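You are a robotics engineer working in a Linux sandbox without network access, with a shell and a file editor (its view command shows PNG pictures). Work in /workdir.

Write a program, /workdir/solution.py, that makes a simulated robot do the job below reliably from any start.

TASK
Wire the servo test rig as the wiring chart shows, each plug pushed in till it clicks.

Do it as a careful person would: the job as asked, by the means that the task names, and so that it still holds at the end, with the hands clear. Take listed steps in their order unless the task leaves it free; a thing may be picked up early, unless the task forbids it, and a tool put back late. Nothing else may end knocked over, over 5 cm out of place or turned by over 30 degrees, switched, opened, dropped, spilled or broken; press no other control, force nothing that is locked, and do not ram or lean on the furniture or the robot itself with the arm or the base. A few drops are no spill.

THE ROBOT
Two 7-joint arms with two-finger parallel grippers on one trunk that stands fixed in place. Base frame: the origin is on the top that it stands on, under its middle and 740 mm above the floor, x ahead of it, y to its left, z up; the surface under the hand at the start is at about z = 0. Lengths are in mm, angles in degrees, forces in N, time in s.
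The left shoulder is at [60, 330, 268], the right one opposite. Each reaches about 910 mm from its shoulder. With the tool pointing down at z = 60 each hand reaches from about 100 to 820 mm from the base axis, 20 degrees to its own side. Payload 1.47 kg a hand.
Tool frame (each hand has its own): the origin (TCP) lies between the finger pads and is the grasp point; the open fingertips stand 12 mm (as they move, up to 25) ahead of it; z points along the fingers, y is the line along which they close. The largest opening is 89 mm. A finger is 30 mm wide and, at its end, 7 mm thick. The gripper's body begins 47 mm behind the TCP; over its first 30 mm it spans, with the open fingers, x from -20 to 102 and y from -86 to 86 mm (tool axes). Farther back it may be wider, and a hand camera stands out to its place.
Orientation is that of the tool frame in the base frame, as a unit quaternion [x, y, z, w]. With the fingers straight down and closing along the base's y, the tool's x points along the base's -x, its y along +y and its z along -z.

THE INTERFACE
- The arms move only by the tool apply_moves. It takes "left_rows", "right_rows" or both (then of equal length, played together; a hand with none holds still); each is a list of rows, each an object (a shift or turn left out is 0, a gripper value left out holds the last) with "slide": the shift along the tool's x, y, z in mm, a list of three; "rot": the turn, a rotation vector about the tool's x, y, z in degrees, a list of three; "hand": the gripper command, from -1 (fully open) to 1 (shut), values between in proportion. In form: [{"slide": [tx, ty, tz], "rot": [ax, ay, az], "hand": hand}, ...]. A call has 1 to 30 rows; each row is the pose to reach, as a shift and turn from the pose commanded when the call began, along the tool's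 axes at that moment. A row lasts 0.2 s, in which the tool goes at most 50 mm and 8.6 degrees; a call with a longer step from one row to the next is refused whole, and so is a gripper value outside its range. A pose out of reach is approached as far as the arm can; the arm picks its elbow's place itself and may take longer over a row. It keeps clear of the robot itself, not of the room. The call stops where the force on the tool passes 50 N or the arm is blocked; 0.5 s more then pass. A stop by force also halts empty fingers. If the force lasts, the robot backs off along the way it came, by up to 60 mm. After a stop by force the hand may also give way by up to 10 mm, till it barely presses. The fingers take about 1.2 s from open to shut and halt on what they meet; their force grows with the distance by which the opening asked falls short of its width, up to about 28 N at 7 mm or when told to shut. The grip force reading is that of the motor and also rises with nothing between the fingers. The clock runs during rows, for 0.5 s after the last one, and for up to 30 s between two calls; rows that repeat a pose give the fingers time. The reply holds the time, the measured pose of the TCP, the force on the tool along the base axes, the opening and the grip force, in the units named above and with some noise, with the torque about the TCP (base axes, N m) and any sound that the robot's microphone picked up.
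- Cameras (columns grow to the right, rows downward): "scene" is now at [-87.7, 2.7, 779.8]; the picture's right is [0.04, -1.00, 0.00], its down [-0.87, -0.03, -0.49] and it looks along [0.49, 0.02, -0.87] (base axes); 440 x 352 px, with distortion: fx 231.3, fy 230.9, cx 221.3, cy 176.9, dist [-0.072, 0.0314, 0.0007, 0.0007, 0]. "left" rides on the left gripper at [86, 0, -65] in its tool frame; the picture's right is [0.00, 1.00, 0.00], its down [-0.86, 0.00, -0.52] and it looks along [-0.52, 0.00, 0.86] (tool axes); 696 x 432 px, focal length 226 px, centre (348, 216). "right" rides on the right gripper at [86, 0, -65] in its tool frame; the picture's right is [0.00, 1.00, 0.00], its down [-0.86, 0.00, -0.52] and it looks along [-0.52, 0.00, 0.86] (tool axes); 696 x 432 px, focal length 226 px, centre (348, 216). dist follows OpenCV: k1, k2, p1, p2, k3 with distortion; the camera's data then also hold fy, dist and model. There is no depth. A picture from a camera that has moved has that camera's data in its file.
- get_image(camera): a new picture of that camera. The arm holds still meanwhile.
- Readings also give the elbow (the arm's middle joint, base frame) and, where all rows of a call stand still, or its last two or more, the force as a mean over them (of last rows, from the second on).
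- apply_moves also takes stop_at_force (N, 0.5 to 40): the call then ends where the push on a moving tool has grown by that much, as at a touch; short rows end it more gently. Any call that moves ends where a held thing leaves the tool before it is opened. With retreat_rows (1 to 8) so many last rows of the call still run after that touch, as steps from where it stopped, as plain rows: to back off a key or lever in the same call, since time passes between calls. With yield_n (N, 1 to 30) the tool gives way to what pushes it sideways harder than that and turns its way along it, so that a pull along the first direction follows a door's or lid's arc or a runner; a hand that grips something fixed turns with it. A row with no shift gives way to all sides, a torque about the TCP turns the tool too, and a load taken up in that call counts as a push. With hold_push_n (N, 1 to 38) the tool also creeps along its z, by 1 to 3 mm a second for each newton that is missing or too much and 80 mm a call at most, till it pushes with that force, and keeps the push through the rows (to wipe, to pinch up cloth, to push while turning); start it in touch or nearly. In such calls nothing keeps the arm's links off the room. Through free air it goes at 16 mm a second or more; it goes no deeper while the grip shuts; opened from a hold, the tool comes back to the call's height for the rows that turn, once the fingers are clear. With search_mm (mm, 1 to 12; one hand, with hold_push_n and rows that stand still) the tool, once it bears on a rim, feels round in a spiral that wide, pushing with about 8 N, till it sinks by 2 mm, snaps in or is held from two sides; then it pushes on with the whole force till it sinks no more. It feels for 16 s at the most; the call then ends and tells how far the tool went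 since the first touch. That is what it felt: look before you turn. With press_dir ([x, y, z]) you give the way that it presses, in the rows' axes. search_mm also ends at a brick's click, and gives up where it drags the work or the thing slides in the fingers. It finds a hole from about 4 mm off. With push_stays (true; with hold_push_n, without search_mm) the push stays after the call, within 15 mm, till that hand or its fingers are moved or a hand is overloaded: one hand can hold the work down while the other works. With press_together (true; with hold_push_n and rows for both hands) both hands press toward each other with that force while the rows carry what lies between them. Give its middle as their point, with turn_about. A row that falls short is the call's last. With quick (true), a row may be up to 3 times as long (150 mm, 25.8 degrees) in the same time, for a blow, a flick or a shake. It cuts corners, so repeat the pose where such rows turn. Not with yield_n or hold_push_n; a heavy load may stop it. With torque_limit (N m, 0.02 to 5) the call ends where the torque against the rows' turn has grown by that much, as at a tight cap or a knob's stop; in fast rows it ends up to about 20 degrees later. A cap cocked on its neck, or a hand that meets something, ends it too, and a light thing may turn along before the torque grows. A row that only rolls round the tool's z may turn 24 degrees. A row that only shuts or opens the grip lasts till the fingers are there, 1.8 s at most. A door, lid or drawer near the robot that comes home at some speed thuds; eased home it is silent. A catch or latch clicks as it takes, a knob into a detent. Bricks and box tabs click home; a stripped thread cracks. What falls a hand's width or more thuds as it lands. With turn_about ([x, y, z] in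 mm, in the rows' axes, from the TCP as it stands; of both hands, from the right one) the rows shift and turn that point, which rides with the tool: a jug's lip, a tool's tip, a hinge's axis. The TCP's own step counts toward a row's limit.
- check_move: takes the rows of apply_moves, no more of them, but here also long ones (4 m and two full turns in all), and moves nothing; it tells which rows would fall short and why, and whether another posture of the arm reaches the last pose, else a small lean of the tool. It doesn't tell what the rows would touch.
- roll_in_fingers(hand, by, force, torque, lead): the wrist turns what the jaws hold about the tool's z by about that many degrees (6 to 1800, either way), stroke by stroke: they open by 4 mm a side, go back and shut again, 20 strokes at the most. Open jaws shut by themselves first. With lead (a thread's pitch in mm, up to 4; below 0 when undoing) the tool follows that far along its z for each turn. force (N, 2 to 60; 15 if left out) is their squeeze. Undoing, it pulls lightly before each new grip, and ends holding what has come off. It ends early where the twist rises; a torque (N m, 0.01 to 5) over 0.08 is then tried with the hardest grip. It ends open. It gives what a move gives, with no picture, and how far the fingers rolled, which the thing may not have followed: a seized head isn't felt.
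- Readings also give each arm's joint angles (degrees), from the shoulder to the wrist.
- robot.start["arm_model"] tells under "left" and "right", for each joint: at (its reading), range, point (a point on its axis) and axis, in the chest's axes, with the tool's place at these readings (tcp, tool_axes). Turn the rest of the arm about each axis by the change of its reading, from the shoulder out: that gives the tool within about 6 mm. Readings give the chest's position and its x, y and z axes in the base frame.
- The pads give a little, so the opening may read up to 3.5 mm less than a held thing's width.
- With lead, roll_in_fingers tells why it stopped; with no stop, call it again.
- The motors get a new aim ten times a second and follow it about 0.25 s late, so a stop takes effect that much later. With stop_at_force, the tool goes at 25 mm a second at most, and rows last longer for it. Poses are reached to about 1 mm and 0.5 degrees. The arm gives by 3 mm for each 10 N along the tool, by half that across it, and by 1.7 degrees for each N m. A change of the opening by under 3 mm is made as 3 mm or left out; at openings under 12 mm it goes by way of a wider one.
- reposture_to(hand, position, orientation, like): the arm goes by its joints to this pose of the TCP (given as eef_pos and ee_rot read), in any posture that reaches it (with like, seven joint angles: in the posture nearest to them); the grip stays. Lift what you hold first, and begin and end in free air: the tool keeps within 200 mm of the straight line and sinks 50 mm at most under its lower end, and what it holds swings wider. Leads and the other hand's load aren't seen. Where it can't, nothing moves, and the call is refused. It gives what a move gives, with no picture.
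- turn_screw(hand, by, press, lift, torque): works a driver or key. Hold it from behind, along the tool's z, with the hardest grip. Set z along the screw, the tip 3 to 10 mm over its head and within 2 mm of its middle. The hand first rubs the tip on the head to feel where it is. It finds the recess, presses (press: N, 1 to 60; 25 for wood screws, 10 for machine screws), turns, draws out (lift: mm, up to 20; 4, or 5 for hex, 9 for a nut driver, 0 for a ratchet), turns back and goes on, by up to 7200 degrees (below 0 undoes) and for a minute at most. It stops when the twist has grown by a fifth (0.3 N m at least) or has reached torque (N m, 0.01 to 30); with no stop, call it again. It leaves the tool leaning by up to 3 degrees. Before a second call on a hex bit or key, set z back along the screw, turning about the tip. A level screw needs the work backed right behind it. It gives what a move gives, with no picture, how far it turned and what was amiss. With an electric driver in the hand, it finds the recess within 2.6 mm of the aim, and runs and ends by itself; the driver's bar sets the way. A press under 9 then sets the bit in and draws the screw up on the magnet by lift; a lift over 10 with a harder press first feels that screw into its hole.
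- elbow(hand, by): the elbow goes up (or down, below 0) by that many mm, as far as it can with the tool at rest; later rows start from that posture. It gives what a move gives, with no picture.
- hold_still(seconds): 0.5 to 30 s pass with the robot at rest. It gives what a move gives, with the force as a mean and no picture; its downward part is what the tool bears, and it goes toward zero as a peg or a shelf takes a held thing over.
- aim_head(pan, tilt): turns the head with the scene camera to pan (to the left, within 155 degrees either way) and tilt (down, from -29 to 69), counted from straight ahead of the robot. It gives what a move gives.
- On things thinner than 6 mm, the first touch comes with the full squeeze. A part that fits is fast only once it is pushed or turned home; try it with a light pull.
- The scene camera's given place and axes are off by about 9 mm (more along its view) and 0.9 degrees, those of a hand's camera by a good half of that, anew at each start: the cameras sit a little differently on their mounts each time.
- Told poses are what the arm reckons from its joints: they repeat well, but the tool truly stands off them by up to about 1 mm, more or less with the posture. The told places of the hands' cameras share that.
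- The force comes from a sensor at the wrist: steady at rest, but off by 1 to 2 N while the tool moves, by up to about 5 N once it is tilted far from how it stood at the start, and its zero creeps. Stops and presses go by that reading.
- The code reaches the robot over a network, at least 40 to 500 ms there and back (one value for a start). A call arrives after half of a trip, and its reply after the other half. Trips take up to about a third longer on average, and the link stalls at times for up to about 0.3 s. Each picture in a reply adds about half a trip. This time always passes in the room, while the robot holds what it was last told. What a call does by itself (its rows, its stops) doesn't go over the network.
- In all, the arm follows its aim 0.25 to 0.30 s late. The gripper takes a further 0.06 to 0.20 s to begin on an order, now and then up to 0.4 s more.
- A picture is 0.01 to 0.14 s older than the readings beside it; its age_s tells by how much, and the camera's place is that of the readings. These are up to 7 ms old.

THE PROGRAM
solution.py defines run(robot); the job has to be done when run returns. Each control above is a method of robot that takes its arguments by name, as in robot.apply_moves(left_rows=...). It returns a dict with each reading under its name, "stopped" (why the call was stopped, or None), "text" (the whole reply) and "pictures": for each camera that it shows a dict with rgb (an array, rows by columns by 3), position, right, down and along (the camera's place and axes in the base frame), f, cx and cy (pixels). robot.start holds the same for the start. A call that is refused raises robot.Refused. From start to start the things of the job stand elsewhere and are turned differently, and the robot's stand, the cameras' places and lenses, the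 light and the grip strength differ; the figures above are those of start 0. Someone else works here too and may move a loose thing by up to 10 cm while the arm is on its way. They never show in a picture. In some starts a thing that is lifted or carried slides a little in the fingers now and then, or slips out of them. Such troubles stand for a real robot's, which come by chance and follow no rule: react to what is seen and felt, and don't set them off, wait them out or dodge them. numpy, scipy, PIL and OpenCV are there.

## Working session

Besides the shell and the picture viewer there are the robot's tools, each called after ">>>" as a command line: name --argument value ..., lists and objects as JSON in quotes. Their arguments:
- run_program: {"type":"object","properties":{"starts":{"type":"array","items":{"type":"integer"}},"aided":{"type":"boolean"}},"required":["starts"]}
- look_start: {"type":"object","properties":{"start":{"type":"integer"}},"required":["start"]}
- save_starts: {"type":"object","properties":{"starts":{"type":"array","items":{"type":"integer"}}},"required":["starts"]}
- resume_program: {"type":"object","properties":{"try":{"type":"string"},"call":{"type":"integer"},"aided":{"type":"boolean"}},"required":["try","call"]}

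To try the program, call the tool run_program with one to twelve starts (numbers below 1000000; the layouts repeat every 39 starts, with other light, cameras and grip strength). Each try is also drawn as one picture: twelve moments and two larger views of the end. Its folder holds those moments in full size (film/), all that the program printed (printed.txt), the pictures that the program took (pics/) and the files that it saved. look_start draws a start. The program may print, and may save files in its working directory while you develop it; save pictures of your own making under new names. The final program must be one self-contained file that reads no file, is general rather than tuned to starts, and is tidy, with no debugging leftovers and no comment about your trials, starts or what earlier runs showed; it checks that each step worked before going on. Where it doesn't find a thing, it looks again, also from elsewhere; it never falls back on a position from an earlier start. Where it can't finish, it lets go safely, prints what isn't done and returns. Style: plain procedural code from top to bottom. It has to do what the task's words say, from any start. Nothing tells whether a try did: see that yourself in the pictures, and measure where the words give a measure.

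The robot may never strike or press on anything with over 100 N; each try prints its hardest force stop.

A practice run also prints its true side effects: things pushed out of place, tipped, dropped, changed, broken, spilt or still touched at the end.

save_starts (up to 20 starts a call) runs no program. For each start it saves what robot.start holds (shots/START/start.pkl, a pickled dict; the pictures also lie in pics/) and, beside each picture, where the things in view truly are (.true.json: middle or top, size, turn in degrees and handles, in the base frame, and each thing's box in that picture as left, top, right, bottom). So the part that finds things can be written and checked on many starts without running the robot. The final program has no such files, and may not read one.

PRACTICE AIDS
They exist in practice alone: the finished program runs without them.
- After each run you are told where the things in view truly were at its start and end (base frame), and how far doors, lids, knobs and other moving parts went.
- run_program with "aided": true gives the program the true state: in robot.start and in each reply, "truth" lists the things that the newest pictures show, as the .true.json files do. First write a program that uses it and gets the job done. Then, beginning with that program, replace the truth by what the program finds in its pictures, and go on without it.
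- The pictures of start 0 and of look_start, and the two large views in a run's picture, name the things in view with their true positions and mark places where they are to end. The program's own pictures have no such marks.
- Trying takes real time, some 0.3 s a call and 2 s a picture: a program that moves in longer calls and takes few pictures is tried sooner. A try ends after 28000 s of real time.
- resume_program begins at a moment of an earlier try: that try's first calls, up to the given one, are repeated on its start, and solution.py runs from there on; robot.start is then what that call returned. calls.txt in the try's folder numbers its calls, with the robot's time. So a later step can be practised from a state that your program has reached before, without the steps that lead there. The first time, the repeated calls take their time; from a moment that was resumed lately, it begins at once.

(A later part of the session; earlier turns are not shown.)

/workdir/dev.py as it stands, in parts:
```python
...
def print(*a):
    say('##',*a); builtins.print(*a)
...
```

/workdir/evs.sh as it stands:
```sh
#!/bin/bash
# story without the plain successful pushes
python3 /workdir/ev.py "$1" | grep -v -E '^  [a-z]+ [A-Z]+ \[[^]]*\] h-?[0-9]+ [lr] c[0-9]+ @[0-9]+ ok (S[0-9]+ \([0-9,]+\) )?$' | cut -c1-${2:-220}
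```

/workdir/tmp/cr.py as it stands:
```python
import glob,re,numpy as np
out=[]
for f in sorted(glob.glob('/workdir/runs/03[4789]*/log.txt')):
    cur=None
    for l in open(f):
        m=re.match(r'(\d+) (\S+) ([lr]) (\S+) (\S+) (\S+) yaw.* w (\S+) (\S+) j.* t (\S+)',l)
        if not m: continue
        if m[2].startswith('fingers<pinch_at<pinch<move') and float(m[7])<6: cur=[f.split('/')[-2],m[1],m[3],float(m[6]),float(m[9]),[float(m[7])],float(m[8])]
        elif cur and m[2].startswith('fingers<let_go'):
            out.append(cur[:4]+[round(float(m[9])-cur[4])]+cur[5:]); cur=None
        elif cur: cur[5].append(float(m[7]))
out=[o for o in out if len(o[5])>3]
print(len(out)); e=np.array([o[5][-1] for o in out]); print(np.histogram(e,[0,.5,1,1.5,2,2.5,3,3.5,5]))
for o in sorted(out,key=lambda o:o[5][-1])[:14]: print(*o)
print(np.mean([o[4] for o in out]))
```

```bash
cd /workdir && cat src/30_rig.py src/35_cal.py src/40_map.py src/45_leads.py
```

```text
# ---------------------------------------------------------------- seeing the rig


def find_rig(picture):
    """Rough place of the rig, from the blue battery and the green elbow module at its ends."""
    points = plane([200, -700, 38], [3, 0, 0], [0, 3, 0], 140, 470)
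    image = resample(picture, points)
    image /= np.median(image[image.min(2) > 0], axis=0)
    red, green, blue = image.transpose(2, 0, 1)
    ends = []
    for mask in ((blue > 1.6 * red + 0.1) & (blue > 1.25 * green), (green > 1.4 * red + 0.04) & (green > 1.12 * blue)):
        mask = cv2.morphologyEx(mask.astype(np.uint8), cv2.MORPH_CLOSE, np.ones((5, 5)))
        count, labels, stats, _ = cv2.connectedComponentsWithStats(mask)
        if count < 2 or stats[1:, 4].max() < 200:
            return None
        hull = cv2.convexHull(points[labels == 1 + stats[1:, 4].argmax()][:, :2].astype(np.float32))
        moments = cv2.moments(hull)
        ends.append(np.array([moments["m10"], moments["m01"]]) / moments["m00"])
    battery, elbow = SOCKETS["battery OUT"][0], SOCKETS["elbow IN"][0]
    if abs(np.linalg.norm(ends[0] - ends[1]) - (battery - elbow)) > 50:
        return None
    yaw = yaw_of(ends[0] - ends[1]) - 90
    return np.r_[by_rig(np.r_[(ends[0] + ends[1]) / 2, yaw], 37, -(battery + elbow) / 2), yaw]


def socket_pattern(colour):
    """The hole and the bright rim of a socket at 4 px a mm, as two orthogonal patterns."""
    up, across = np.mgrid[-144:145, -176:177] / 16
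    width, height = HOLE[colour]
    distance = np.hypot(across, up) - width if height is None else np.maximum(abs(across) - width, abs(up) - height)
    parts = [cv2.GaussianBlur(part.astype(np.float32), (0, 0), 7)[::4, ::4]
             for part in (distance < 0, (distance >= 0) & (distance < 0.9))]
    basis, mixture = np.linalg.qr(np.stack([(part - part.mean()).ravel() for part in parts], 1))
    return basis.T.reshape(2, *parts[0].shape).astype(np.float32), np.linalg.inv(mixture)


def find_socket(picture, rig, name, radius):
    """The pixel at which the picture shows the socket, if it does so within radius of its expected place."""
    right, down = np.r_[toward(rig[2] - 90), 0], np.array([0, 0, -1.0])
    centre = socket_place(rig, name)
    corners = project(picture, [centre + a * 13 * right + b * 10 * down for a in (-1, 1) for b in (-1, 1)])
    if corners.min() < 2 or (corners > np.array(picture["rgb"].shape[1::-1]) - 3).any():
        return None
    origin = centre - (11 + radius) * right - (9 + radius) * down
    grey = resample(picture, plane(origin, down / 4, right / 4, 8 * (9 + radius) + 1, 8 * (11 + radius) + 1)).mean(2)
    patterns, unmix = socket_pattern(SOCKETS[name][1])
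    matches = np.array([cv2.matchTemplate(grey, pattern, cv2.TM_CCOEFF_NORMED) for pattern in patterns])
    hole, rim = np.tensordot(unmix, matches, 1)
    scores = (matches ** 2).sum(0) * (rim > hole)
    spot = peak(scores)
    if spot is None or scores.max() < 0.5:
        return None
    return project(picture, centre + (spot[0] / 4 - radius) * down + (spot[1] / 4 - radius) * right)


def fit_rig(pictures, rig):
    """Fit the camera's mount and the rig's place to the sockets in a hand's pictures."""
    guess = np.r_[np.zeros(6), rig]
    for radius in (16, 8, 3):
        found = []
        for picture in pictures:
            view = mounted(picture, guess[:6])
            near = [name for name in SOCKETS if abs(socket_place(guess[6:], name)[1] - view["position"][1]) < 150]
            pixels = {name: find_socket(view, guess[6:], name, radius) for name in near}
            pixels = {name: pixel for name, pixel in pixels.items() if pixel is not None}
            if pixels:
                found.append((picture, pixels))
        if len(found) < 4:
            return None

        def misses(values):
            parts = [project(mounted(picture, values[:6]), [socket_place(values[6:], name) for name in pixels])
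                     - list(pixels.values()) for picture, pixels in found]
            return np.r_[np.concatenate(parts).ravel(), values[:3] / 40, values[3:6] / 4]

        fit = least_squares(misses, guess, loss="soft_l1" if radius > 10 else "cauchy", f_scale=0.5)
        guess = fit.x
    if (abs(fit.fun[:-6]).reshape(-1, 2).max(1) < 1).sum() < 12:
        return None
    return guess[:6], guess[6:]


def calibrate(hand):
    """Find the rig with this hand's camera, and that camera's mount from several views of the sockets."""
    side = SIDE[hand]
    fingers(hand, 89)
    for place, height in (([300, side * 60], 300), ([260, 0], 360), ([340, side * 160], 380)):
        if not travel(hand, np.array(place), height, 0):
            continue
        rough = rigs[OTHER[hand]] if rigs else find_rig(look(hand))
        if rough is None:
            rough = find_rig(robot.get_image(camera="scene")["pictures"]["scene"])
        if rough is None:
            continue
        pictures = []
        for back, left, level, yaw, pitch in CALIBRATION_VIEWS:
            glide(hand, [[*by_rig(rough, back, side * left), level, rough[2] + side * yaw, pitch]])
            pictures.append(look(hand))
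        glide(hand, [[*by_rig(rough, 110, side * 60), TRAVEL_HEIGHT, rough[2]]])
        fit = fit_rig(pictures, rough)
        if fit is not None:
            mounts[hand], rigs[hand] = fit
            return
    raise Unfinished(f"the {hand} camera does not find the rig's sockets")


# ---------------------------------------------------------------- seeing the leads


def unhidden(picture):
    """Mask of the part of a hand's picture that its own gripper leaves free."""
    mask = np.zeros(picture["rgb"].shape[:2], np.uint8)
    mask[3:-3, 3:-3] = 1
    half = picture["opening"] / 2
    tip = 28 - half / 4
    for side in (-1, 1):
        finger = [(x, side * y, z) for x in (-19, 19)
                  for y, z in ((half - 4, tip), (half + 11, tip), (half - 4, tip - 40), (half + 20, tip - 20))]
        links = [(x, side * y, z) for x in (-22, 24)
                 for y, z in ((half - 4, tip - 26), (half + 28, tip - 26), (0, -40), (100, -40), (0, -60), (100, -60))]
        for corners in (finger, links):
            pixels = project(picture, picture["tcp"] + np.array(corners) @ picture["tool"].T)
            cv2.fillConvexPoly(mask, cv2.convexHull(np.clip(pixels, -3000, 3000).astype(np.int32)), 0)
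    return mask.astype(np.float32)


def map_table(pictures):
    """Join hand pictures into a top view at 1 px a mm that tells how much of each pixel has each lead colour."""
    feet = np.array([picture["tcp"][:2] for picture in pictures])
    corner = np.array([40.0, np.floor(feet[:, 1].min()) - 300])
    points = plane([*corner, MAP_LEVEL], [1, 0, 0], [0, 1, 0], 540, int(np.ptp(feet[:, 1])) + 600)
    rig = rigs["right"]
    back, left = from_rig(rig, points)
    area = (left < WORK_AREA[0]) & (left > WORK_AREA[1]) & ((back > 2) | (left < -RIG_HALF_LENGTH - 40))
    area &= (points[..., 0] > 85) & (points[..., 0] < rig[0] + 70)
    for hand in HANDS:
        area &= np.linalg.norm(points[..., :2] - SHOULDER[hand], axis=2) > 72
    image, source, nearest = np.ones(points.shape, np.float32), np.zeros(area.shape, int), np.full(area.shape, np.inf)
    for number, picture in enumerate(pictures):
        distance = np.linalg.norm(points - picture["position"], axis=2)
        seen = area & (resample(picture, points, unhidden(picture)) > 0.99) & (distance < 2 * picture["position"][2])
        if seen.sum() < 5000:
            continue
        view = resample(picture, points)
        view /= np.median(view[seen], axis=0)
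        grey = view.mean(2)
        bare = (seen & (np.ptp(view, axis=2) < 0.15 * grey) & (grey > 0.6)).astype(np.float32)
        light = (cv2.blur(grey * bare, (45, 45)) + 0.01) / (cv2.blur(bare, (45, 45)) + 0.01)
        better = seen & (distance < nearest)
        image[better], source[better], nearest[better] = (view / light[..., None])[better], number, distance[better]
    red, green, blue = image.transpose(2, 0, 1)
    brightest = np.maximum(image.max(2), 0.55)
    yellow = np.clip(((green - blue) / brightest - 0.04) / 0.52, 0, 1)
    shares = {"yellow": yellow, "red": np.clip(((red - green) / brightest - 0.04 - 0.2 * yellow) / 0.62, 0, 1)}
    coloured = cv2.GaussianBlur(yellow + shares["red"], (0, 0), 1)
    shares["black"] = np.clip((0.78 - image.max(2)) / 0.3, 0, 1) * np.clip(1.5 - 4 * coloured, 0, 1)
    shares["image"] = image  # DEV
    return {"corner": corner, "cameras": [picture["position"] for picture in pictures], "source": source,
            "seen": np.isfinite(nearest), **shares}


def read_map(table, layer, points):
    """The values of a map's layer at table points; zero outside the map."""
    index = (np.asarray(points) - table["corner"]).astype(np.float32)
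    flat = index.reshape(-1, 2)
    return map_coordinates(layer, flat.T, order=1, output=np.float32).reshape(index.shape[:-1])


def on_map(eye, points):
    """Where points above the table appear in a map, seen from the eye."""
    points = np.asarray(points, float)
    return eye[:2] + (points[..., :2] - eye[:2]) * (eye[2] - MAP_LEVEL) / (eye[2] - points[..., 2:])


def eye_on(table, point):
    """The place of the camera that the map has this point from."""
    index = np.clip(point[:2] - table["corner"], 0, np.array(table["seen"].shape) - 1).astype(int)
    return table["cameras"][table["source"][tuple(index)]]


def plug_patterns(eye, centre, heading):
    """Weights for a plug as seen from the eye: plus inside its outline and minus round it; and along its cable."""
    axes = np.array([[*toward(heading), 0], [*toward(heading + 90), 0], [0, 0, 1]])
    body = [(a * PLUG_LENGTH / 2, b * PLUG_WIDTH / 2, z) for a in (-1, 1) for b in (-1, 1) for z in (1, PLUG_HEIGHT - 1)]
    boot = [(-back, b * radius, PLUG_HEIGHT / 2) for back, radius in ((PLUG_LENGTH / 2, 4), (BOOT_END, 2.4)) for b in (-1, 1)]
    cable = [(-back, b * 1.5, PLUG_HEIGHT / 2) for back in (BOOT_END + 4, BOOT_END + 18) for b in (-1, 1)]
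    shapes = []
    for corners in (body, boot, cable):
        outline = on_map(eye, np.r_[centre, 0] + np.array(corners) @ axes) - centre
        hull = cv2.convexHull(np.round(outline[:, ::-1] * 4 + 177.5).astype(np.int32))
        shape = cv2.fillConvexPoly(np.zeros((356, 356), np.uint8), hull, 255)
        shapes.append(cv2.resize(shape, (89, 89), interpolation=cv2.INTER_AREA).astype(np.float32) / 255)
    inside = np.maximum(shapes[0], shapes[1])
    around = cv2.dilate(inside, cv2.getStructuringElement(cv2.MORPH_ELLIPSE, (9, 9))) - inside
    return inside / inside.sum() - around / around.sum(), shapes[2] / shapes[2].sum()


def find_plugs(table, colour):
    """The plugs of a colour that lie on the table in full view: middle of the body, heading and quality of the fit."""
    share = np.pad(cv2.GaussianBlur(table[colour], (0, 0), 0.8), 55)
    solid, thick = np.clip((share - 0.4) / 0.4, 0, 1), cv2.dilate(np.clip(share / 0.6, 0, 1), np.ones((3, 3)))
    cores = cv2.GaussianBlur(cv2.erode(solid, np.ones((5, 5))), (0, 0), 4)
    plugs = []
    while cores.max() > 0.5 and len(plugs) < 8:
        row, column = np.unravel_index(cores.argmax(), cores.shape)
        cv2.circle(cores, (int(column), int(row)), 13, 0, -1)
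        window = np.s_[row - 55:row + 56, column - 55:column + 56]
        centre = table["corner"] + [row - 55, column - 55]
        eye, heading = eye_on(table, centre), 0
        for trials, cable_weight in ((np.arange(0, 360, 8), 0.2), (np.arange(-8, 9), 0.03)):
            patterns = [plug_patterns(eye, centre, heading + turn) for turn in trials]
            fits = [cv2.matchTemplate(solid[window], body, cv2.TM_CCORR)
                    + cable_weight * cv2.matchTemplate(thick[window], cable, cv2.TM_CCORR) for body, cable in patterns]
            best = int(np.argmax([fit.max() for fit in fits]))
            heading += trials[best]
        spot = peak(fits[best])
        if spot is None or fits[best].max() < 0.55:
            continue
        place = centre + spot - 11
        corners = [[*(place + a * 13 * toward(heading) + b * 9 * toward(heading + 90)), 10] for a in (-1, 1) for b in (-1, 1)]
        if read_map(table, table["seen"], on_map(eye, corners)).min() > 0.5 and all(np.linalg.norm(place - plug["place"]) > 12 for plug in plugs):
            plugs.append({"colour": colour, "place": place, "heading": wrap(heading), "quality": fits[best].max(),
                          "cable end": on_map(eye, [*(place - BOOT_END * toward(heading)), PLUG_HEIGHT / 2])})
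    return plugs


def cable_ways(table, colour, point, direction, length):
    """Follow a cable in steps of 5 mm. Yields the length so far and the likely ways with their last directions and costs."""
    others = np.max([table[other] for other in HOLE if other != colour], axis=0)
    own = np.clip(cv2.GaussianBlur(table[colour], (0, 0), 1.5) / 0.7, 0, 1)
    own[cv2.morphologyEx(own, cv2.MORPH_OPEN, np.ones((9, 9))) > 0.8] = 0.55
    likeness = np.maximum(own, 0.55 * np.maximum(others, ~table["seen"]))
    turns = np.array([-50, -34, -24, -16, -10, -5, 0, 5, 10, 16, 24, 34, 50])
    ways, angles, costs = point[None, None], np.array([float(direction)]), np.zeros(1)
    for covered in np.arange(5, length + 1, 5):
        parents = np.repeat(np.arange(len(angles)), len(turns))
        angles, costs = (angles[:, None] + turns).ravel(), (costs[:, None] + (turns / 32) ** 2).ravel()
        moves = 5 * toward(angles).T
        tips = ways[parents, -1] + moves
        costs += 2 - read_map(table, likeness, tips) - read_map(table, likeness, tips - moves / 2)
        order = np.argsort(costs)
        cells = tips[order] // 2 @ [1e6, 1e3] + angles[order] // 10
        keep = order[np.sort(np.unique(cells, return_index=True)[1])[:500]]
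        ways, angles, costs = np.concatenate([ways[parents[keep]], tips[keep, None]], 1), angles[keep], costs[keep]
        yield covered, ways, angles, costs


def follow_cable(table, colour, point, direction, length):
    """The likeliest way of this length."""
    *_, (_, ways, _, _) = cable_ways(table, colour, point, direction, length)
    return ways[0]


def trace_cable(table, start, goals):
    """Follow the cable that leaves a plug. For each of the goal plugs: the best way there and its cost."""
    best = [(np.inf, None)] * len(goals)
    for length, ways, angles, costs in cable_ways(table, start["colour"], start["cable end"], start["heading"] + 180, CABLE_LENGTH + 65):
        for k, goal in enumerate(goals):
            slack = 30 if "socket" in goal else 12
            totals = (costs + (np.linalg.norm(ways[:, -1] - goal["cable end"], axis=1) / 5) ** 2
                      + (wrap(angles - goal["heading"]) / 30) ** 2 + ((length - CABLE_LENGTH) / slack) ** 2)
            if totals.min() < best[k][0]:
                best[k] = (totals.min(), ways[totals.argmin()])
    return best


def bend(cable):
    """How far a cable turns to the left along its way."""
    return wrap(np.diff(yaw_of(np.diff(cable, axis=0).T))).sum()


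def make_lead(table, colour, plugs, cable):
    """A lead as the map shows it. Its outline has points all along its cable, then round its loose plugs."""
    edges = [plug["place"] + along * toward(plug["heading"]) + across * toward(plug["heading"] + 90)
             for plug in plugs if "place" in plug for along in range(-15, 30, 5) for across in (-6, 6)]
    return {"table": table, "colour": colour, "plugs": plugs, "cable": cable, "outline": np.vstack([cable, *edges])}


def find_leads(table, colour, fixed_ends=()):
    """Pair up the plugs of a colour by their cables.

    A loose lead runs from its left plug to its right one, a half plugged one from its loose plug on.
    """
    loose = find_plugs(table, colour)
    ends = loose + list(fixed_ends)
    links = {}
    for i, plug in enumerate(loose[:len(ends) - 1]):
        for j, (cost, way) in enumerate(trace_cable(table, plug, ends[i + 1:]), i + 1):
            if cost < WORST_TRACE:
                links[i, j] = (cost, way)
    choices = [[]] + [[a] for a in links] + [[a, b] for a in links for b in links if a < b and len(set(a + b)) == 4]
    leads = []
    for i, j in min(choices, key=lambda pairs: sum(links[pair][0] - WORST_TRACE for pair in pairs)):
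        order = -1 if j < len(loose) and bend(links[i, j][1][14:-14]) < 0 else 1
        leads.append(make_lead(table, colour, [ends[i], ends[j]][::order], links[i, j][1][::order]))
        leads[-1]["cost"] = links[i, j][0]  # DEV
    return leads


def socket_end(table, name):
    """The end of a lead that sits in this socket."""
    start = np.r_[by_rig(rigs["right"], 55, SOCKETS[name][0]), SOCKET_HEIGHT - 2]
    return {"colour": SOCKETS[name][1], "socket": name, "heading": rigs["right"][2],
            "cable end": on_map(eye_on(table, start), start)}


def plugged_cables(table, colour):
    """The ways of the cables of a colour that have both their ends plugged in."""
    return [trace_cable(table, socket_end(table, first), [socket_end(table, second)])[0][1]
            for first, second in CHART if SOCKETS[first][1] == colour and {first, second} <= seated]


def find_stray(table, colour, known):
    """A lead whose plugs cannot be made out: the middle of the largest cable that is not at the known points."""
    rest = (table[colour] > 0.35).astype(np.uint8)
    for row, column in (point - table["corner"] for points in known for point in points):
        cv2.circle(rest, (int(column), int(row)), 8, 0, -1)
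    labels = cv2.connectedComponents(cv2.dilate(rest, np.ones((15, 15))))[1]
    part = (labels == np.bincount(labels.ravel(), rest.ravel()).argmax()).astype(np.uint8)
    rest &= part
    if rest.sum() < 500:
        return None
    reached, ahead = cv2.erode(rest, np.ones((7, 7))), rest
    for _ in range(130):
        reached = cv2.dilate(reached, np.ones((3, 3))) & part
        if (rest > reached).any():
            ahead = rest > reached
    points, ahead = np.argwhere(rest) + table["corner"], np.argwhere(ahead) + table["corner"]
    near = points[np.linalg.norm(points - ahead[cdist(ahead, [ahead.mean(0)]).argmin()], axis=1) < 7]
    middle = near.mean(0)
    along = yaw_of(np.linalg.svd(near - middle)[2][0])
    back, forth = (follow_cable(table, colour, middle, direction, 90) for direction in (along + 180, along))
    return dict(make_lead(table, colour, [], np.vstack([back[:0:-1], forth])), outline=points[::10])


def left_of(lead):
    return from_rig(rigs["right"], lead["outline"].mean(0))[1]


def hand_for(left):
    return "left" if by_rig(rigs["right"], 0, left)[1] > 0 else "right"


def view(left, back=205):
    """A picture of the table at this place along the rig."""
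    hand = hand_for(left)
    place = by_rig(rigs[hand], back, left)
    away = place - SHOULDER[hand]
    place[0] += max(0, np.sqrt(max(0, 215 ** 2 - away[1] ** 2)) - away[0])
    travel(hand, place, TRAVEL_HEIGHT, arm_room(hand, [(place, 0)])[1])
    fingers(hand, 89)
    return look(hand)


def survey(shift):
    stations = SURVEY[::-1] if "right" in parked else SURVEY
    return map_table([view(left + shift) for left in stations])


def find_loose_leads(lines):
    """The leads for these lines of the chart, none of them plugged yet. Of two alike the left one comes first."""
    colours = [SOCKETS[CHART[line][0]][1] for line in lines]
    for shift in (0, -40, 60, 25):
        table = survey(shift)
        found = {colour: find_leads(table, colour) for colour in set(colours)}
        say('survey', {c: [round(l["cost"]) for l in found[c]] for c in found})
        for colour, leads in found.items():
            while shift and len(leads) < colours.count(colour):
                stray = find_stray(table, colour, [lead["outline"] for lead in leads] + plugged_cables(table, colour))
                if stray is None:
                    break
                leads.append(stray)
            leads.sort(key=left_of)
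        leads = {line: found[colour].pop() for line, colour in zip(lines, colours) if found[colour]}
        if len(leads) == len(lines) or (shift and lines[0] in leads):
            return leads
    raise Unfinished(f"no loose {colours[0]} lead is to be seen")


def find_half_plugged(name, left):
    """The lead that hangs from this socket, its loose end expected near left. It has no plugs if that end is unclear."""
    colour = SOCKETS[name][1]
    for station in (left, SOCKETS[name][0], None):
        table = survey(50) if station is None else map_table([view(station)])
        end = socket_end(table, name)
        for lead in find_leads(table, colour, [end]):
            if lead["plugs"][1] is end:
                say('tail', round(lead["cost"]))
                return lead
    return make_lead(table, colour, [], follow_cable(table, colour, end["cable end"], end["heading"] + 180, CABLE_LENGTH - 10)[::-1])


def plug_gaps(names):
    """For neighbouring sockets: how far each one's plug stands out of its seat, or None where there is no plug."""
    left = np.mean([SOCKETS[name][0] for name in names])
    picture = view(left, back=10)
    table, rig, backs, gaps = map_table([picture]), rigs[hand_for(left)], np.arange(20, 50, 0.5), {}
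    for name in names:
        points = [[[*by_rig(rig, back, SOCKETS[name][0] + across), SOCKET_HEIGHT] for across in (-6, 6)] for back in backs]
        body = read_map(table, table[SOCKETS[name][1]], on_map(picture["position"], np.reshape(points, (-1, 3))))
        body = body.reshape(-1, 2).min(1)
        end = np.cumsum(body - 0.5).argmax()
        gaps[name] = backs[end] - PLUG_LENGTH - 1 if body[:12].mean() > 0.6 and end < len(backs) - 1 else None
    say('gaps', gaps)
    return gaps
```

```bash
cd /workdir && for s in 1112 1120 1119 1146; do echo "== $s"; ./evs.sh "040_start$s" | cut -c1-200 | head -70; done
```

```text
== 1112
== 040_start1112
S19 (5,5) 
  pinch yellow 53 right 0 [120 74] -115 [ 249 -565] -95 @24 S26 (5,9) 
  pinch yellow 39 right 0 [206 155] -262 [ 248 -445] -265 @31 S33 (4,3) S39 (4,3) 
  Traceback (most recent call last): 
  File "solution.py", line 1170, in run 
  try: _run(Spy(r)) 
  ~~~~^^^^^^^^ 
  File "solution.py", line 1122, in run 
  wire(line) 
  ~~~~^^^^^^ 
  File "solution.py", line 1107, in wire 
  left = first_end(line, tries[done]) 
  File "solution.py", line 1081, in first_end 
  lay_out(leads, line, (0, 0, 120, -100)[tries % 4], names) 
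  ~~~~~~~^^^^^^^^^^^^^^^^^^^^^^^^^^^^^^^^^^^^^^^^^^^^^^^^^^ 
  File "solution.py", line 1009, in lay_out 
  move_lead(leads[line], HOMES[line] + shift, np.vstack([*others, *loops, *SHOULDER.values()]), names) 
  ~~~~~~~~~^^^^^^^^^^^^^^^^^^^^^^^^^^^^^^^^^^^^^^^^^^^^^^^^^^^^^^^^^^^^^^^^^^^^^^^^^^^^^^^^^^^^^^^^^^^ 
  File "solution.py", line 876, in move_lead 
  held = pinch(lead, plans, obstacles) 
  File "solution.py", line 833, in pinch 
  place, along = cable[index], yaw_of(cable[index + 2] - cable[index - 2]) 
  ~~~~~^^^^^^^^^^^ 
  IndexError: index 37 is out of bounds for axis 0 with size 37 
  
== 1120
== 040_start1120
S19 (5,13) 
  pinch yellow 50 right 6 [ 247 -199] -34 [ 222 -621] -80 @24 S26 (4,3) S32 (4,6) 
  pinch yellow 53 right 0 [205 140] -104 [ 247 -479] -95 @37 S39 (4,18) S45 (4,15) 
  battery OUT [322 294] h42 l c67 @53 ok S57 (3,18) S63 (3,14) 
  controller POWER [340 -36] h-51 l c44 @71 ok S75 (2,19) S81 (2,16) 
  camera USB [ 319 -188] h-68 r c59 @89 ok S93 (1,18) S99 (1,14) 
  shoulder IN [ 313 -239] h-68 r c66 @107 ok S111 (0,0) S117 (0,0) 
  Traceback (most recent call last): 
  File "solution.py", line 1170, in run 
  try: _run(Spy(r)) 
  ~~~~^^^^^^^^ 
  File "solution.py", line 1122, in run 
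  wire(line) 
  ~~~~^^^^^^ 
  File "solution.py", line 1107, in wire 
  left = first_end(line, tries[done]) 
  File "solution.py", line 1081, in first_end 
  lay_out(leads, line, (0, 0, 120, -100)[tries % 4], names) 
  ~~~~~~~^^^^^^^^^^^^^^^^^^^^^^^^^^^^^^^^^^^^^^^^^^^^^^^^^^ 
  File "solution.py", line 1009, in lay_out 
  move_lead(leads[line], HOMES[line] + shift, np.vstack([*others, *loops, *SHOULDER.values()]), names) 
  ~~~~~~~~~^^^^^^^^^^^^^^^^^^^^^^^^^^^^^^^^^^^^^^^^^^^^^^^^^^^^^^^^^^^^^^^^^^^^^^^^^^^^^^^^^^^^^^^^^^^ 
  File "solution.py", line 876, in move_lead 
  held = pinch(lead, plans, obstacles) 
  File "solution.py", line 833, in pinch 
  place, along = cable[index], yaw_of(cable[index + 2] - cable[index - 2]) 
  ~~~~~^^^^^^^^^^^ 
  IndexError: index 37 is out of bounds for axis 0 with size 37 
  
== 1119
== 040_start1119
S19 (5,22) 
  pinch yellow 53 right 0 [ 237 -162] -93 [ 247 -665] -95 @24 S26 (5,21) 
  pinch yellow 53 right 0 [206 42] -72 [ 247 -530] -95 @31 S33 (5,14) 
  controller CAMERA [ 354 -292] h30 r c43 @62 push#326[3.5,-0.1,1.7] ok 
  elbow IN [ 299 -449] h-65 r c80 @90 LIMIT#492 ok 
  ## All ten plugs have clicked home.
== 1146
== 040_start1146
S19 (5,6) 
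  pinch yellow 40 right -11 [ 219 -211] -144 [ 206 -645] -122 @24 ELBOW#106 ELBOW#107 S26 (5,4) 
  pinch yellow 50 right 2 [171 50] -74 [ 240 -503] -90 @31 S33 (5,4) 
  stop OUT [291 -45] h-43 l c98 @50 push#258[5.6,0.3,3.6] push#264[5.5,1.9,4.4] ok 
  controller POWER [281 -52] h-68 l c97 @55 ok S59 (3,3) gapsNone,None@65 S66 (3,3) gapsNone,None@72 S73 (3,3) 
  pinch black 33 right 9 [ 239 -390] 14 [ 151 -156] -72 @78 
   !#401 follow<sweep<move_lead<lay_out r 333.0 -170.8 233.2 yaw -72 F0.1 0.1 0.0 ['stopped in row 13 (right hand): the held thing left the tool'] gapsNone,None@80 S81 (3,3) 
  pinch black 19 right 0 [287 -45] -153 [ 248 -395] -95 @86 gapsNone,None@88 S89 (3,3) 
  ## All ten plugs have clicked home.
```

```bash
cd /workdir && cat tmp/v2.py | head -40; cat tmp/v8.py; cat dev.py; cat evs.sh; cat lg.sh
```

```text
exec(open('/workdir/off.py').read())
ims=[]
for a in sys.argv[1:]:
    r,a=a.split(':'); L=getlog(r)
    i,j=map(int,(a+'-'+a).split('-')[:2]) if a[0]!='S' else (int(a[1:]),int(a[1:])+(5 if int(r[:3])>30 else 4))
    t=map_table([pic(l) for l in L[i:j+1]])
    leads=[];singles=[]
    for c in HOLE:
        x=find_leads(t,c); leads+=x; singles+=[p for p in find_plugs(t,c) if not any(np.allclose(p['place'],q['place']) for l in x for q in l['plugs'])]
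    print(r,a,[(l['colour'],round(l['cost'])) for l in leads],[(p['colour'],p['place'],round(p['heading']),round(float(p['quality']),2)) for p in singles])
    im=draw(t,leads,singles)[60:-40]
    if im.shape[1]>1300: im=im[:,150:-40]
    im=np.ascontiguousarray(im); cv2.putText(im,r+':'+a,(5,20),0,0.6,(0,0,255),2); ims.append(im)
tools.save('tmp/v2.png',tools.grid(ims,1 if max(i.shape[1] for i in ims)>700 else 2))
exec(open('/workdir/off.py').read())
ims=[]
for a in sys.argv[1:]:
    r,ii=a.split(':'); L=getlog(r)
    for i in ii.split(','):
        im=np.ascontiguousarray(L[int(i)]['pic']['rgb'][::-1,::-1]); cv2.putText(im,r+':'+i+' '+L[int(i)]['tag'][5:22],(5,20),0,0.6,(0,255,255),2); ims.append(im)
tools.save('tmp/v8.png',tools.grid(ims,2))

# ======== development wrapper
import pickle, time, traceback, builtins
_OUT=open('log.txt','w'); LOG=[]; TAG=['']
def say(*a): builtins.print(*a,file=_OUT,flush=True)
def print(*a):
    say('##',*a); builtins.print(*a)
_STD=['time','chest','head','left_','right_','left joints','right joints','stops so far']
class Spy:
    def __init__(s,r): s.r=r; s.start=r.start; s.Refused=r.Refused; s.n=0
    def __getattr__(s,name):
        f=getattr(s.r,name)
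        def g(**kw):
            import sys
            fr=sys._getframe(1); names=[]
            while fr and len(names)<4 and fr.f_code.co_name!='run': names+=[fr.f_code.co_name]*(fr.f_code.co_name[0]!='<'); fr=fr.f_back
            where='<'.join(names); s.n+=1
            if s.n==1400: raise Unfinished('development limit on calls')
            try: r=f(**kw)
            except s.Refused as e:
                say(s.n,where,name,"REFUSED",str(e)[:200],str(kw)[:400]); raise
            if name=='get_image':
                c=kw['camera']; p=dict(r['pictures'][c]); p['rgb']=cv2.imencode('.png',p['rgb'])[1]
                LOG.append(dict(tag=where,cam=c,pic=p,state={k:v for k,v in state.items() if k not in('pictures','arm_model','truth')},truth=r.get('truth'),mount=mounts.get(c),rigs=dict(rigs),n=s.n))
                say(s.n,where,'PIC',len(LOG)-1,c)
            elif name=='check_move': say(s.n,where,'check',r['text'][:160])
            elif name!='hold_still' or 'heard' in r['text']:
                h=kw.get('hand') or ('left' if 'left_rows' in kw else 'right')
                extra=[l[:150].split('; the commanded')[0].replace('the %s tool went since the first touch: '%h,'').replace('stopped in row 5 (%s hand): it sank and bears again, or is held from two sides'%h,'sank') for l in r['text'].split('\n') if not any(l.startswith(x) for x in _STD)]
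                R=Rotation.from_quat(r[h+'_ee_rot']).as_matrix()
                say(s.n,where,h[0],*r[h+'_eef_pos'],'yaw %d'%yaw_of(-R[:,0])+(' pitch %.1f'%np.degrees(np.arcsin(-R[2,0])) if abs(R[2,0])>0.012 else ''),'F',*r[h+'_wrist_force'],'w',r[h+'_gripper_width'],r[h+'_grip_force'],'j',*np.round(r[h+'_joint angles']).astype(int)[[0,2,6]],'t',r['time'],('ELBOW %s'%r[h+'_elbow'] if r[h+'_elbow'][2]<400 else ''),extra or '')
            return r
        return g
_run=run
def run(r):
    try: _run(Spy(r))
    except Exception:
        say(traceback.format_exc()); builtins.print(traceback.format_exc()[-600:])
    finally: pickle.dump(LOG,open('log.pkl','wb'))
#!/bin/bash
# story without the plain successful pushes
python3 /workdir/ev.py "$1" | grep -v -E '^  [a-z]+ [A-Z]+ \[[^]]*\] h-?[0-9]+ [lr] c[0-9]+ @[0-9]+ ok (S[0-9]+ \([0-9,]+\) )?$' | cut -c1-${2:-220}
#!/bin/bash
# brief log
grep -v -E '^[0-9]+ (reposture<hop|glide<hop|glide<calibrate|look<calibrate|glide<rise|fingers<view)' /workdir/runs/$1/log.txt | sed -e 's/<table_maps//; s/<wire//; s/<clear_ways//; s/np.float64//g' | cut -c1-${2:-230}
```

```bash
cd /workdir && python3 tmp/v2.py 040_start1112:S33 040_start1120:S111 && ./lg.sh 040_start1119 | grep -n -B4 -A6 "^492 "; ./lg.sh 040_start1146 260 | awk '$1>=300 && $1<=440 || $1 !~ /^[0-9]/' | grep -v "PIC" | sed -n '1,200p' | grep -A200 "controller POWER" | head -90
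```

```text
040_start1112 S33 [('red', 2), ('black', 3), ('yellow', 2), ('yellow', 3)] [('red', array([254.3, 212.1]), -17, 0.8), ('red', array([248.2, 285.7]), 39, 0.8)]
040_start1120 S111 [] [('yellow', array([ 387.6, -599.2]), -15, 0.86)]
284-487 follow<glide<carry<plug_in r 382.4 -335.2 84.6 yaw 0 F -0.2 0.4 0.1 w 17.3 28.6 j 57 -62 -156 t 842.4  
285-488 follow<glide<push_in<plug_in r 388.3 -334.9 62.3 yaw 0 pitch 4.8 F -0.1 0.5 0.1 w 17.3 27.6 j 57 -65 -154 t 843.6  
286-490 look<push_in<plug_in<second_end PIC 92 right
287-491 follow<glide<push_in<plug_in r 403.8 -335.0 56.2 yaw 0 pitch 5.3 F 0.2 0.6 0.1 w 17.3 28.4 j 64 -71 -158 t 846.1  
288:492 press<push_in<plug_in<second_end r 426.1 -334.3 58.3 yaw 0 pitch -3.9 F -5.2 0.8 1.1 w 16.8 27.5 j 98 -100 -170 t 851.1  ['[14.7, 0.0, 1.9]', 'heard: snap', 'stopped in row 5 (right hand): the force on the tool passed its limi
289-493 fingers<let_go<plug_in<second_end r 426.2 -332.7 58.7 yaw 0 pitch -3.7 F -5.3 3.5 2.3 w 27.5 0.0 j 98 -100 -170 t 852.7  
290-494 follow<glide<rise<let_go r 426.7 -334.4 128.0 yaw 0 pitch -3.7 F -0.2 0.8 -0.4 w 28.0 0.1 j 66 -66 -163 t 853.9  
291-495 follow<glide<rise<hop r 426.6 -334.4 190.3 yaw 0 pitch -3.8 F -0.1 -0.1 -0.2 w 28.0 0.1 j 61 -57 -161 t 855.1  
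292-497 follow<glide<hop<travel r 432.3 -298.4 190.4 yaw 0 F -0.2 0.6 0.2 w 28.0 0.2 j 15 -10 -172 t 858.5  
293-500 look<view<plug_gaps<check_line PIC 93 right
294-gaps {'shoulder OUT': (1.0), 'elbow IN': (0.0)}
plug_in controller POWER [281. -52.] -68 0 left clear 97.8528237991443
gaps {'stop OUT': (1.0), 'controller POWER': (0.5)}
317 follow<glide<hop<travel r 274.6 -339.8 189.5 yaw 0 F 0.4 0.1 0.2 w 88.7 0.0 j 22 -22 -164 t 548.9  
survey {'yellow': [3, 2], 'black': [2]}
free left 6 [ 187.5501987  -100.39082863] -5
free right 14 [ 202.66423043 -190.37174908] 25
gaps {'controller CAMERA': None, 'camera USB': None}
340 follow<glide<hop<travel r 274.5 -340.5 190.6 yaw 0 F -0.1 -0.2 0.0 w 88.7 0.1 j 22 -22 -164 t 595.8  
survey {'yellow': [3, 3], 'black': [2]}
free left 6 [ 187.5501987  -100.39082863] -5
free right 14 [ 202.66423043 -190.37174908] 25
gaps {'controller CAMERA': None, 'camera USB': None}
370 follow<glide<hop<travel r 274.8 -339.8 190.1 yaw 0 F 0.1 0.0 0.0 w 88.7 0.1 j 22 -22 -164 t 645.5  
survey {'yellow': [3, 2], 'black': [2]}
free left 33 [ 187.5501987  -100.39082863] -5
free right 37 [ 187.60722059 -145.39079251] -5
pinch black 33 right 9 [ 239. -390.] 14 [ 151. -156.] -72
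388 follow<glide<hop<travel r 238.6 -389.0 110.8 yaw 13 F 0.1 0.0 0.2 w 88.7 0.1 j 32 -57 -166 t 673.6 ELBOW [-163.0, -522.9, 310.0] 
389 can_follow<pinch<move_lead<lay_out check every row is in reach
390 fingers<pinch_at<pinch<move_lead r 238.6 -389.1 110.8 yaw 13 F 0.1 0.0 0.3 w 13.9 0.0 j 32 -57 -166 t 675.5 ELBOW [-163.0, -522.9, 310.0] 
close 1.12 [ 0.1 -0.5  3. ]
393 follow<glide<lower<pinch_at r 238.1 -390.6 72.2 yaw 14 F 0.2 -0.2 0.5 w 13.9 0.0 j 29 -68 -168 t 678.2 ELBOW [-170.0, -512.1, 318.0] 
394 follow<glide<lower<pinch_at r 238.9 -390.6 27.9 yaw 14 F 0.1 -0.1 0.4 w 13.9 0.1 j 30 -83 -166 t 680.8 ELBOW [-160.2, -517.9, 338.0] 
395 follow<glide<lower<pinch_at r 239.4 -390.4 25.2 yaw 14 F 0.2 -0.3 0.7 w 13.9 0.0 j 30 -84 -166 t 682.7 ELBOW [-157.9, -518.9, 340.0] ['stopped in row 7 (right hand): the force on the tool changed by as much as was asked']
396 fingers<pinch_at<pinch<move_lead r 239.4 -390.3 25.1 yaw 14 F 0.3 -0.2 0.4 w 3.7 27.6 j 30 -84 -166 t 683.9 ELBOW [-157.9, -518.9, 340.0] 
397 follow<glide<move_lead<lay_out r 238.4 -389.3 183.9 yaw 13 F 0.5 0.0 -0.6 w 3.1 28.0 j 41 -42 -163 t 688.5 ELBOW [-136.1, -549.0, 316.9] 
398 follow<glide<move_lead<lay_out r 238.8 -390.2 342.6 yaw 14 F 0.2 0.1 -0.4 w 3.1 28.0 j 58 -27 -157 t 693.2 ELBOW [-67.0, -574.2, 381.1] 
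399 follow<glide<move_lead<lay_out r 239.9 -390.6 342.3 yaw 14 F 0.4 0.0 -0.2 w 2.8 27.8 j 58 -27 -157 t 694.0 ELBOW [-67.0, -575.1, 378.8] 
400 follow<sweep<move_lead<lay_out r 407.2 -178.7 343.1 yaw -72 F 0.1 0.2 -0.2 w 1.9 27.9 j 46 -18 -78 t 700.6  
401 follow<sweep<move_lead<lay_out r 333.0 -170.8 233.2 yaw -72 F 0.1 0.1 0.0 w 0.0 22.9 j 60 -25 -63 t 704.1  ['stopped in row 13 (right hand): the held thing left the tool']
402 fingers<let_go<move_lead<lay_out r 333.1 -170.8 233.3 yaw -72 F 0.1 0.1 0.0 w 20.1 0.1 j 60 -25 -63 t 705.3  
403 follow<glide<rise<let_go r 332.8 -171.2 303.3 yaw -72 F 0.3 0.2 0.1 w 20.1 0.1 j 60 -22 -64 t 706.5  
gaps {'controller CAMERA': None, 'camera USB': None}
417 follow<glide<hop<travel r 274.1 -340.5 190.7 yaw 0 F 0.3 -0.2 0.2 w 88.3 0.0 j 22 -22 -164 t 731.9  
survey {'yellow': [3, 2], 'black': [2]}
free left -3 [ 187.56287023 -110.39082061] -5
free right 5 [ 247.92396069 -395.31456261] -5
pinch black 19 right 0 [287. -45.] -153 [ 248. -395.] -95
436 follow<glide<hop<travel r 287.4 -46.5 110.0 yaw -153 F 0.0 0.0 0.0 w 88.3 0.0 j 49 2 24 t 763.6  
437 can_follow<pinch<move_lead<lay_out check every row is in reach
438 fingers<pinch_at<pinch<move_lead r 287.3 -46.5 109.9 yaw -153 F 0.0 0.2 0.1 w 14.3 0.2 j 49 2 24 t 765.5  
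close 1.12 [ 0.4 -0.9  3. ]
gaps {'controller CAMERA': None, 'camera USB': None}
survey {'yellow': [3, 3], 'black': [2]}
plug_in controller CAMERA [ 402. -365.] -10 0 right clear 14.8307996350813
tail 12
plug_in camera USB [ 332. -230.] -57 0 right clear 50.585465701283105
gaps {'controller CAMERA': (0.0), 'camera USB': (0.0)}
survey {'yellow': [3, 2]}
plug_in controller BUS [ 399. -465.] -4 0 right clear 39.27425023609834
tail 3
plug_in shoulder IN [ 304. -289.] -68 0 right clear 75.72941911560544
gaps {'controller BUS': (0.5), 'shoulder IN': (0.0)}
survey {'yellow': [3]}
plug_in shoulder OUT [ 326. -601.] 12 0 right clear 171.99579930486505
tail 9
plug_in elbow IN [ 302. -449.] -67 0 right clear 77.99729272845795
gaps {'shoulder OUT': (1.0), 'elbow IN': (1.0)}
gaps {'shoulder OUT': (0.5), 'elbow IN': (0.5)}
gaps {'controller BUS': (0.5), 'shoulder IN': (0.5)}
gaps {'controller CAMERA': (0.0), 'camera USB': (0.0)}
gaps {'stop OUT': (1.5), 'controller POWER': (1.0)}
gaps {'battery OUT': (1.0), 'stop IN': (1.0)}
## All ten plugs have clicked home.
```

View /workdir/tmp/v2.png

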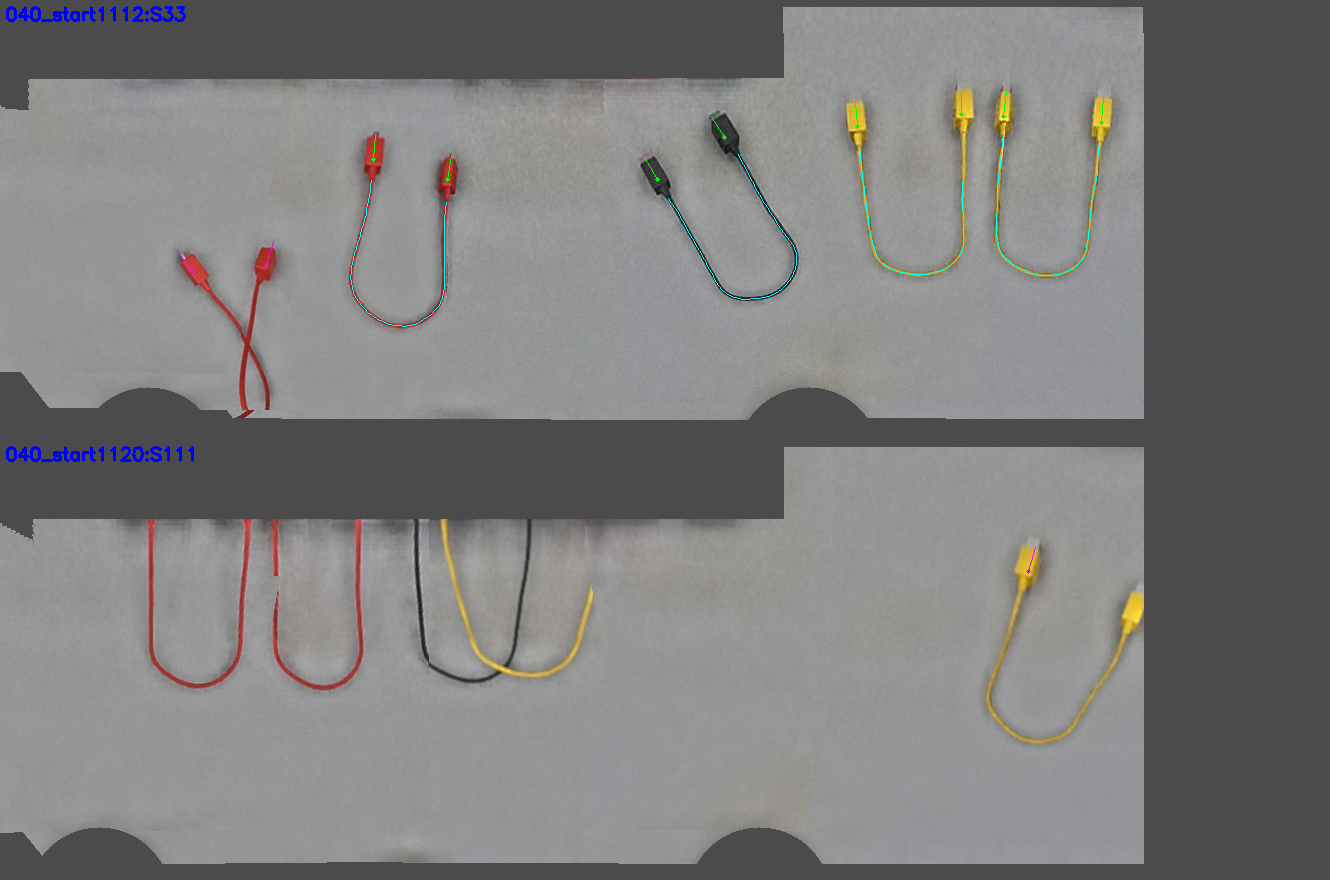

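```bash
cd /workdir && cat > tmp/fs.py <<'E'
import glob,re,sys
rows=[]
for f in sorted(glob.glob('runs/03[4-9]_*/log.txt')+glob.glob('runs/04*/log.txt')):
    L=open(f).read().split('\n')
    for i,l in enumerate(L):
        if ' press<' in l and i>0:
            m=re.search(r' ([lr]) (\S+) (\S+) (\S+) yaw.* j (\S+) (\S+) (\S+) t (\S+)',l); p=re.search(r' ([lr]) (\S+) (\S+) (\S+) yaw.* j (\S+) (\S+) (\S+) t (\S+)',L[i-1])
            if not p: continue
            rows.append((f.split('/')[1],m[1],float(m[3]),[int(p[k]) for k in (5,6,7)],[int(m[k]) for k in (5,6,7)],'passed its lim' in l,'snap' in l,round(float(m[8])-float(p[8]),1),l[l.find("['"):][:24]))
print(len(rows))
for r in rows:
    if r[5]: print(r)
import numpy as np
sw=np.array([abs(r[4][1]-r[3][1]) for r in rows]); lim=np.array([r[5] for r in rows]); j7=np.array([r[3][2] for r in rows])
for a,b in ((0,2),(2,5),(5,10),(10,20),(20,100)): 
    k=(sw>=a)&(sw<b); print(a,b,k.sum(),lim[k].sum(), np.percentile(abs(j7[k]),[0,25,50,75,100]) if k.any() else '')
E
python3 tmp/fs.py; python3 tmp/cr.py | tail -30
```

```text
362
('034_start1053', 'l', 328.4, [64, -69, -159], [106, -107, -168], True, False, 4.9, "['[11.4, 0.1, -3.1]', 's")
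('034_start1053', 'l', 328.2, [59, -67, -152], [90, -91, -171], True, False, 10.4, "['[5.6, 0.1, -9.6]', 'st")
('034_start1053', 'l', 328.0, [-71, 75, 164], [-96, 98, 172], True, True, 4.1, "['[11.1, -0.2, 2.1]', 'h")
('034_start1063', 'r', -335.1, [64, -71, -159], [100, -102, -172], True, True, 5.0, "['[14.7, -0.3, 3.8]', 'h")
('037_start1131', 'l', 327.4, [67, -72, -158], [100, -101, -170], True, True, 6.1, "['[11.0, 0.1, 2.3]', 'he")
('038_start1103', 'r', -335.4, [65, -71, -159], [96, -99, -173], True, True, 4.5, "['[14.4, -0.4, 1.8]', 'h")
('039_start1110', 'l', 279.8, [44, -38, -163], [104, -99, -173], True, True, 7.8, "['[13.2, -0.6, 1.6]', 'h")
('040_start1118', 'l', 328.9, [66, -71, -159], [96, -97, -173], True, True, 5.2, "['[11.0, 0.3, 2.3]', 'he")
('040_start1119', 'r', -334.3, [64, -71, -158], [98, -100, -170], True, True, 5.0, "['[14.7, 0.0, 1.9]', 'he")
0 2 172 0 [ 90.  146.  151.5 161.  165. ]
2 5 117 0 [ 98. 130. 135. 142. 164.]
5 10 41 0 [118. 131. 153. 155. 159.]
10 20 20 0 [124.   129.75 146.   155.25 164.  ]
20 100 12 9 [152.   158.   159.   163.25 168.  ]
95
(array([ 1,  2,  1,  2,  8, 18, 36, 27]), array([0. , 0.5, 1. , 1.5, 2. , 2.5, 3. , 3.5, 5. ]))
039_start1105 145 r 24.3 22 [3.7, 3.1, 2.8, 1.9, 0.0] 27.8
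034_start1053 396 r 25.1 27 [3.5, 3.1, 2.8, 2.4, 2.1, 2.1, 0.7] 28.1
038_start1153 104 r 25.2 22 [3.6, 3.1, 3.1, 2.3, 0.8] 27.8
038_start1135 145 l 25.0 25 [3.6, 3.2, 2.8, 2.8, 2.0, 1.3] 28.4
039_start1108 101 r 25.3 23 [3.5, 3.2, 3.2, 2.6, 1.6] 28.4
037_start1095 103 r 25.2 24 [3.7, 3.3, 3.3, 2.2, 1.9] 27.4
034_start1089 147 r 25.3 29 [3.6, 3.3, 3.3, 2.6, 2.3, 2.0] 28.2
038_start1135 189 r 25.3 22 [3.6, 3.2, 2.8, 2.4, 2.0] 28.2
034_start1076 102 r 25.7 24 [3.6, 3.1, 3.1, 2.9, 2.3] 28.1
034_start1089 103 r 25.0 29 [3.6, 3.6, 3.3, 3.3, 2.6, 2.3] 28.0
039_start1109 101 r 24.8 23 [3.4, 3.0, 3.0, 2.7, 2.3] 28.4
034_start1053 1304 r 34.6 22 [2.4, 2.4, 2.4, 2.4, 2.4] 28.3
038_start1135 104 r 25.0 22 [3.6, 3.2, 3.2, 2.8, 2.4] 27.8
039_start1110 101 r 25.4 22 [3.5, 3.1, 2.8, 2.8, 2.4] 27.1
24.021052631578947
```

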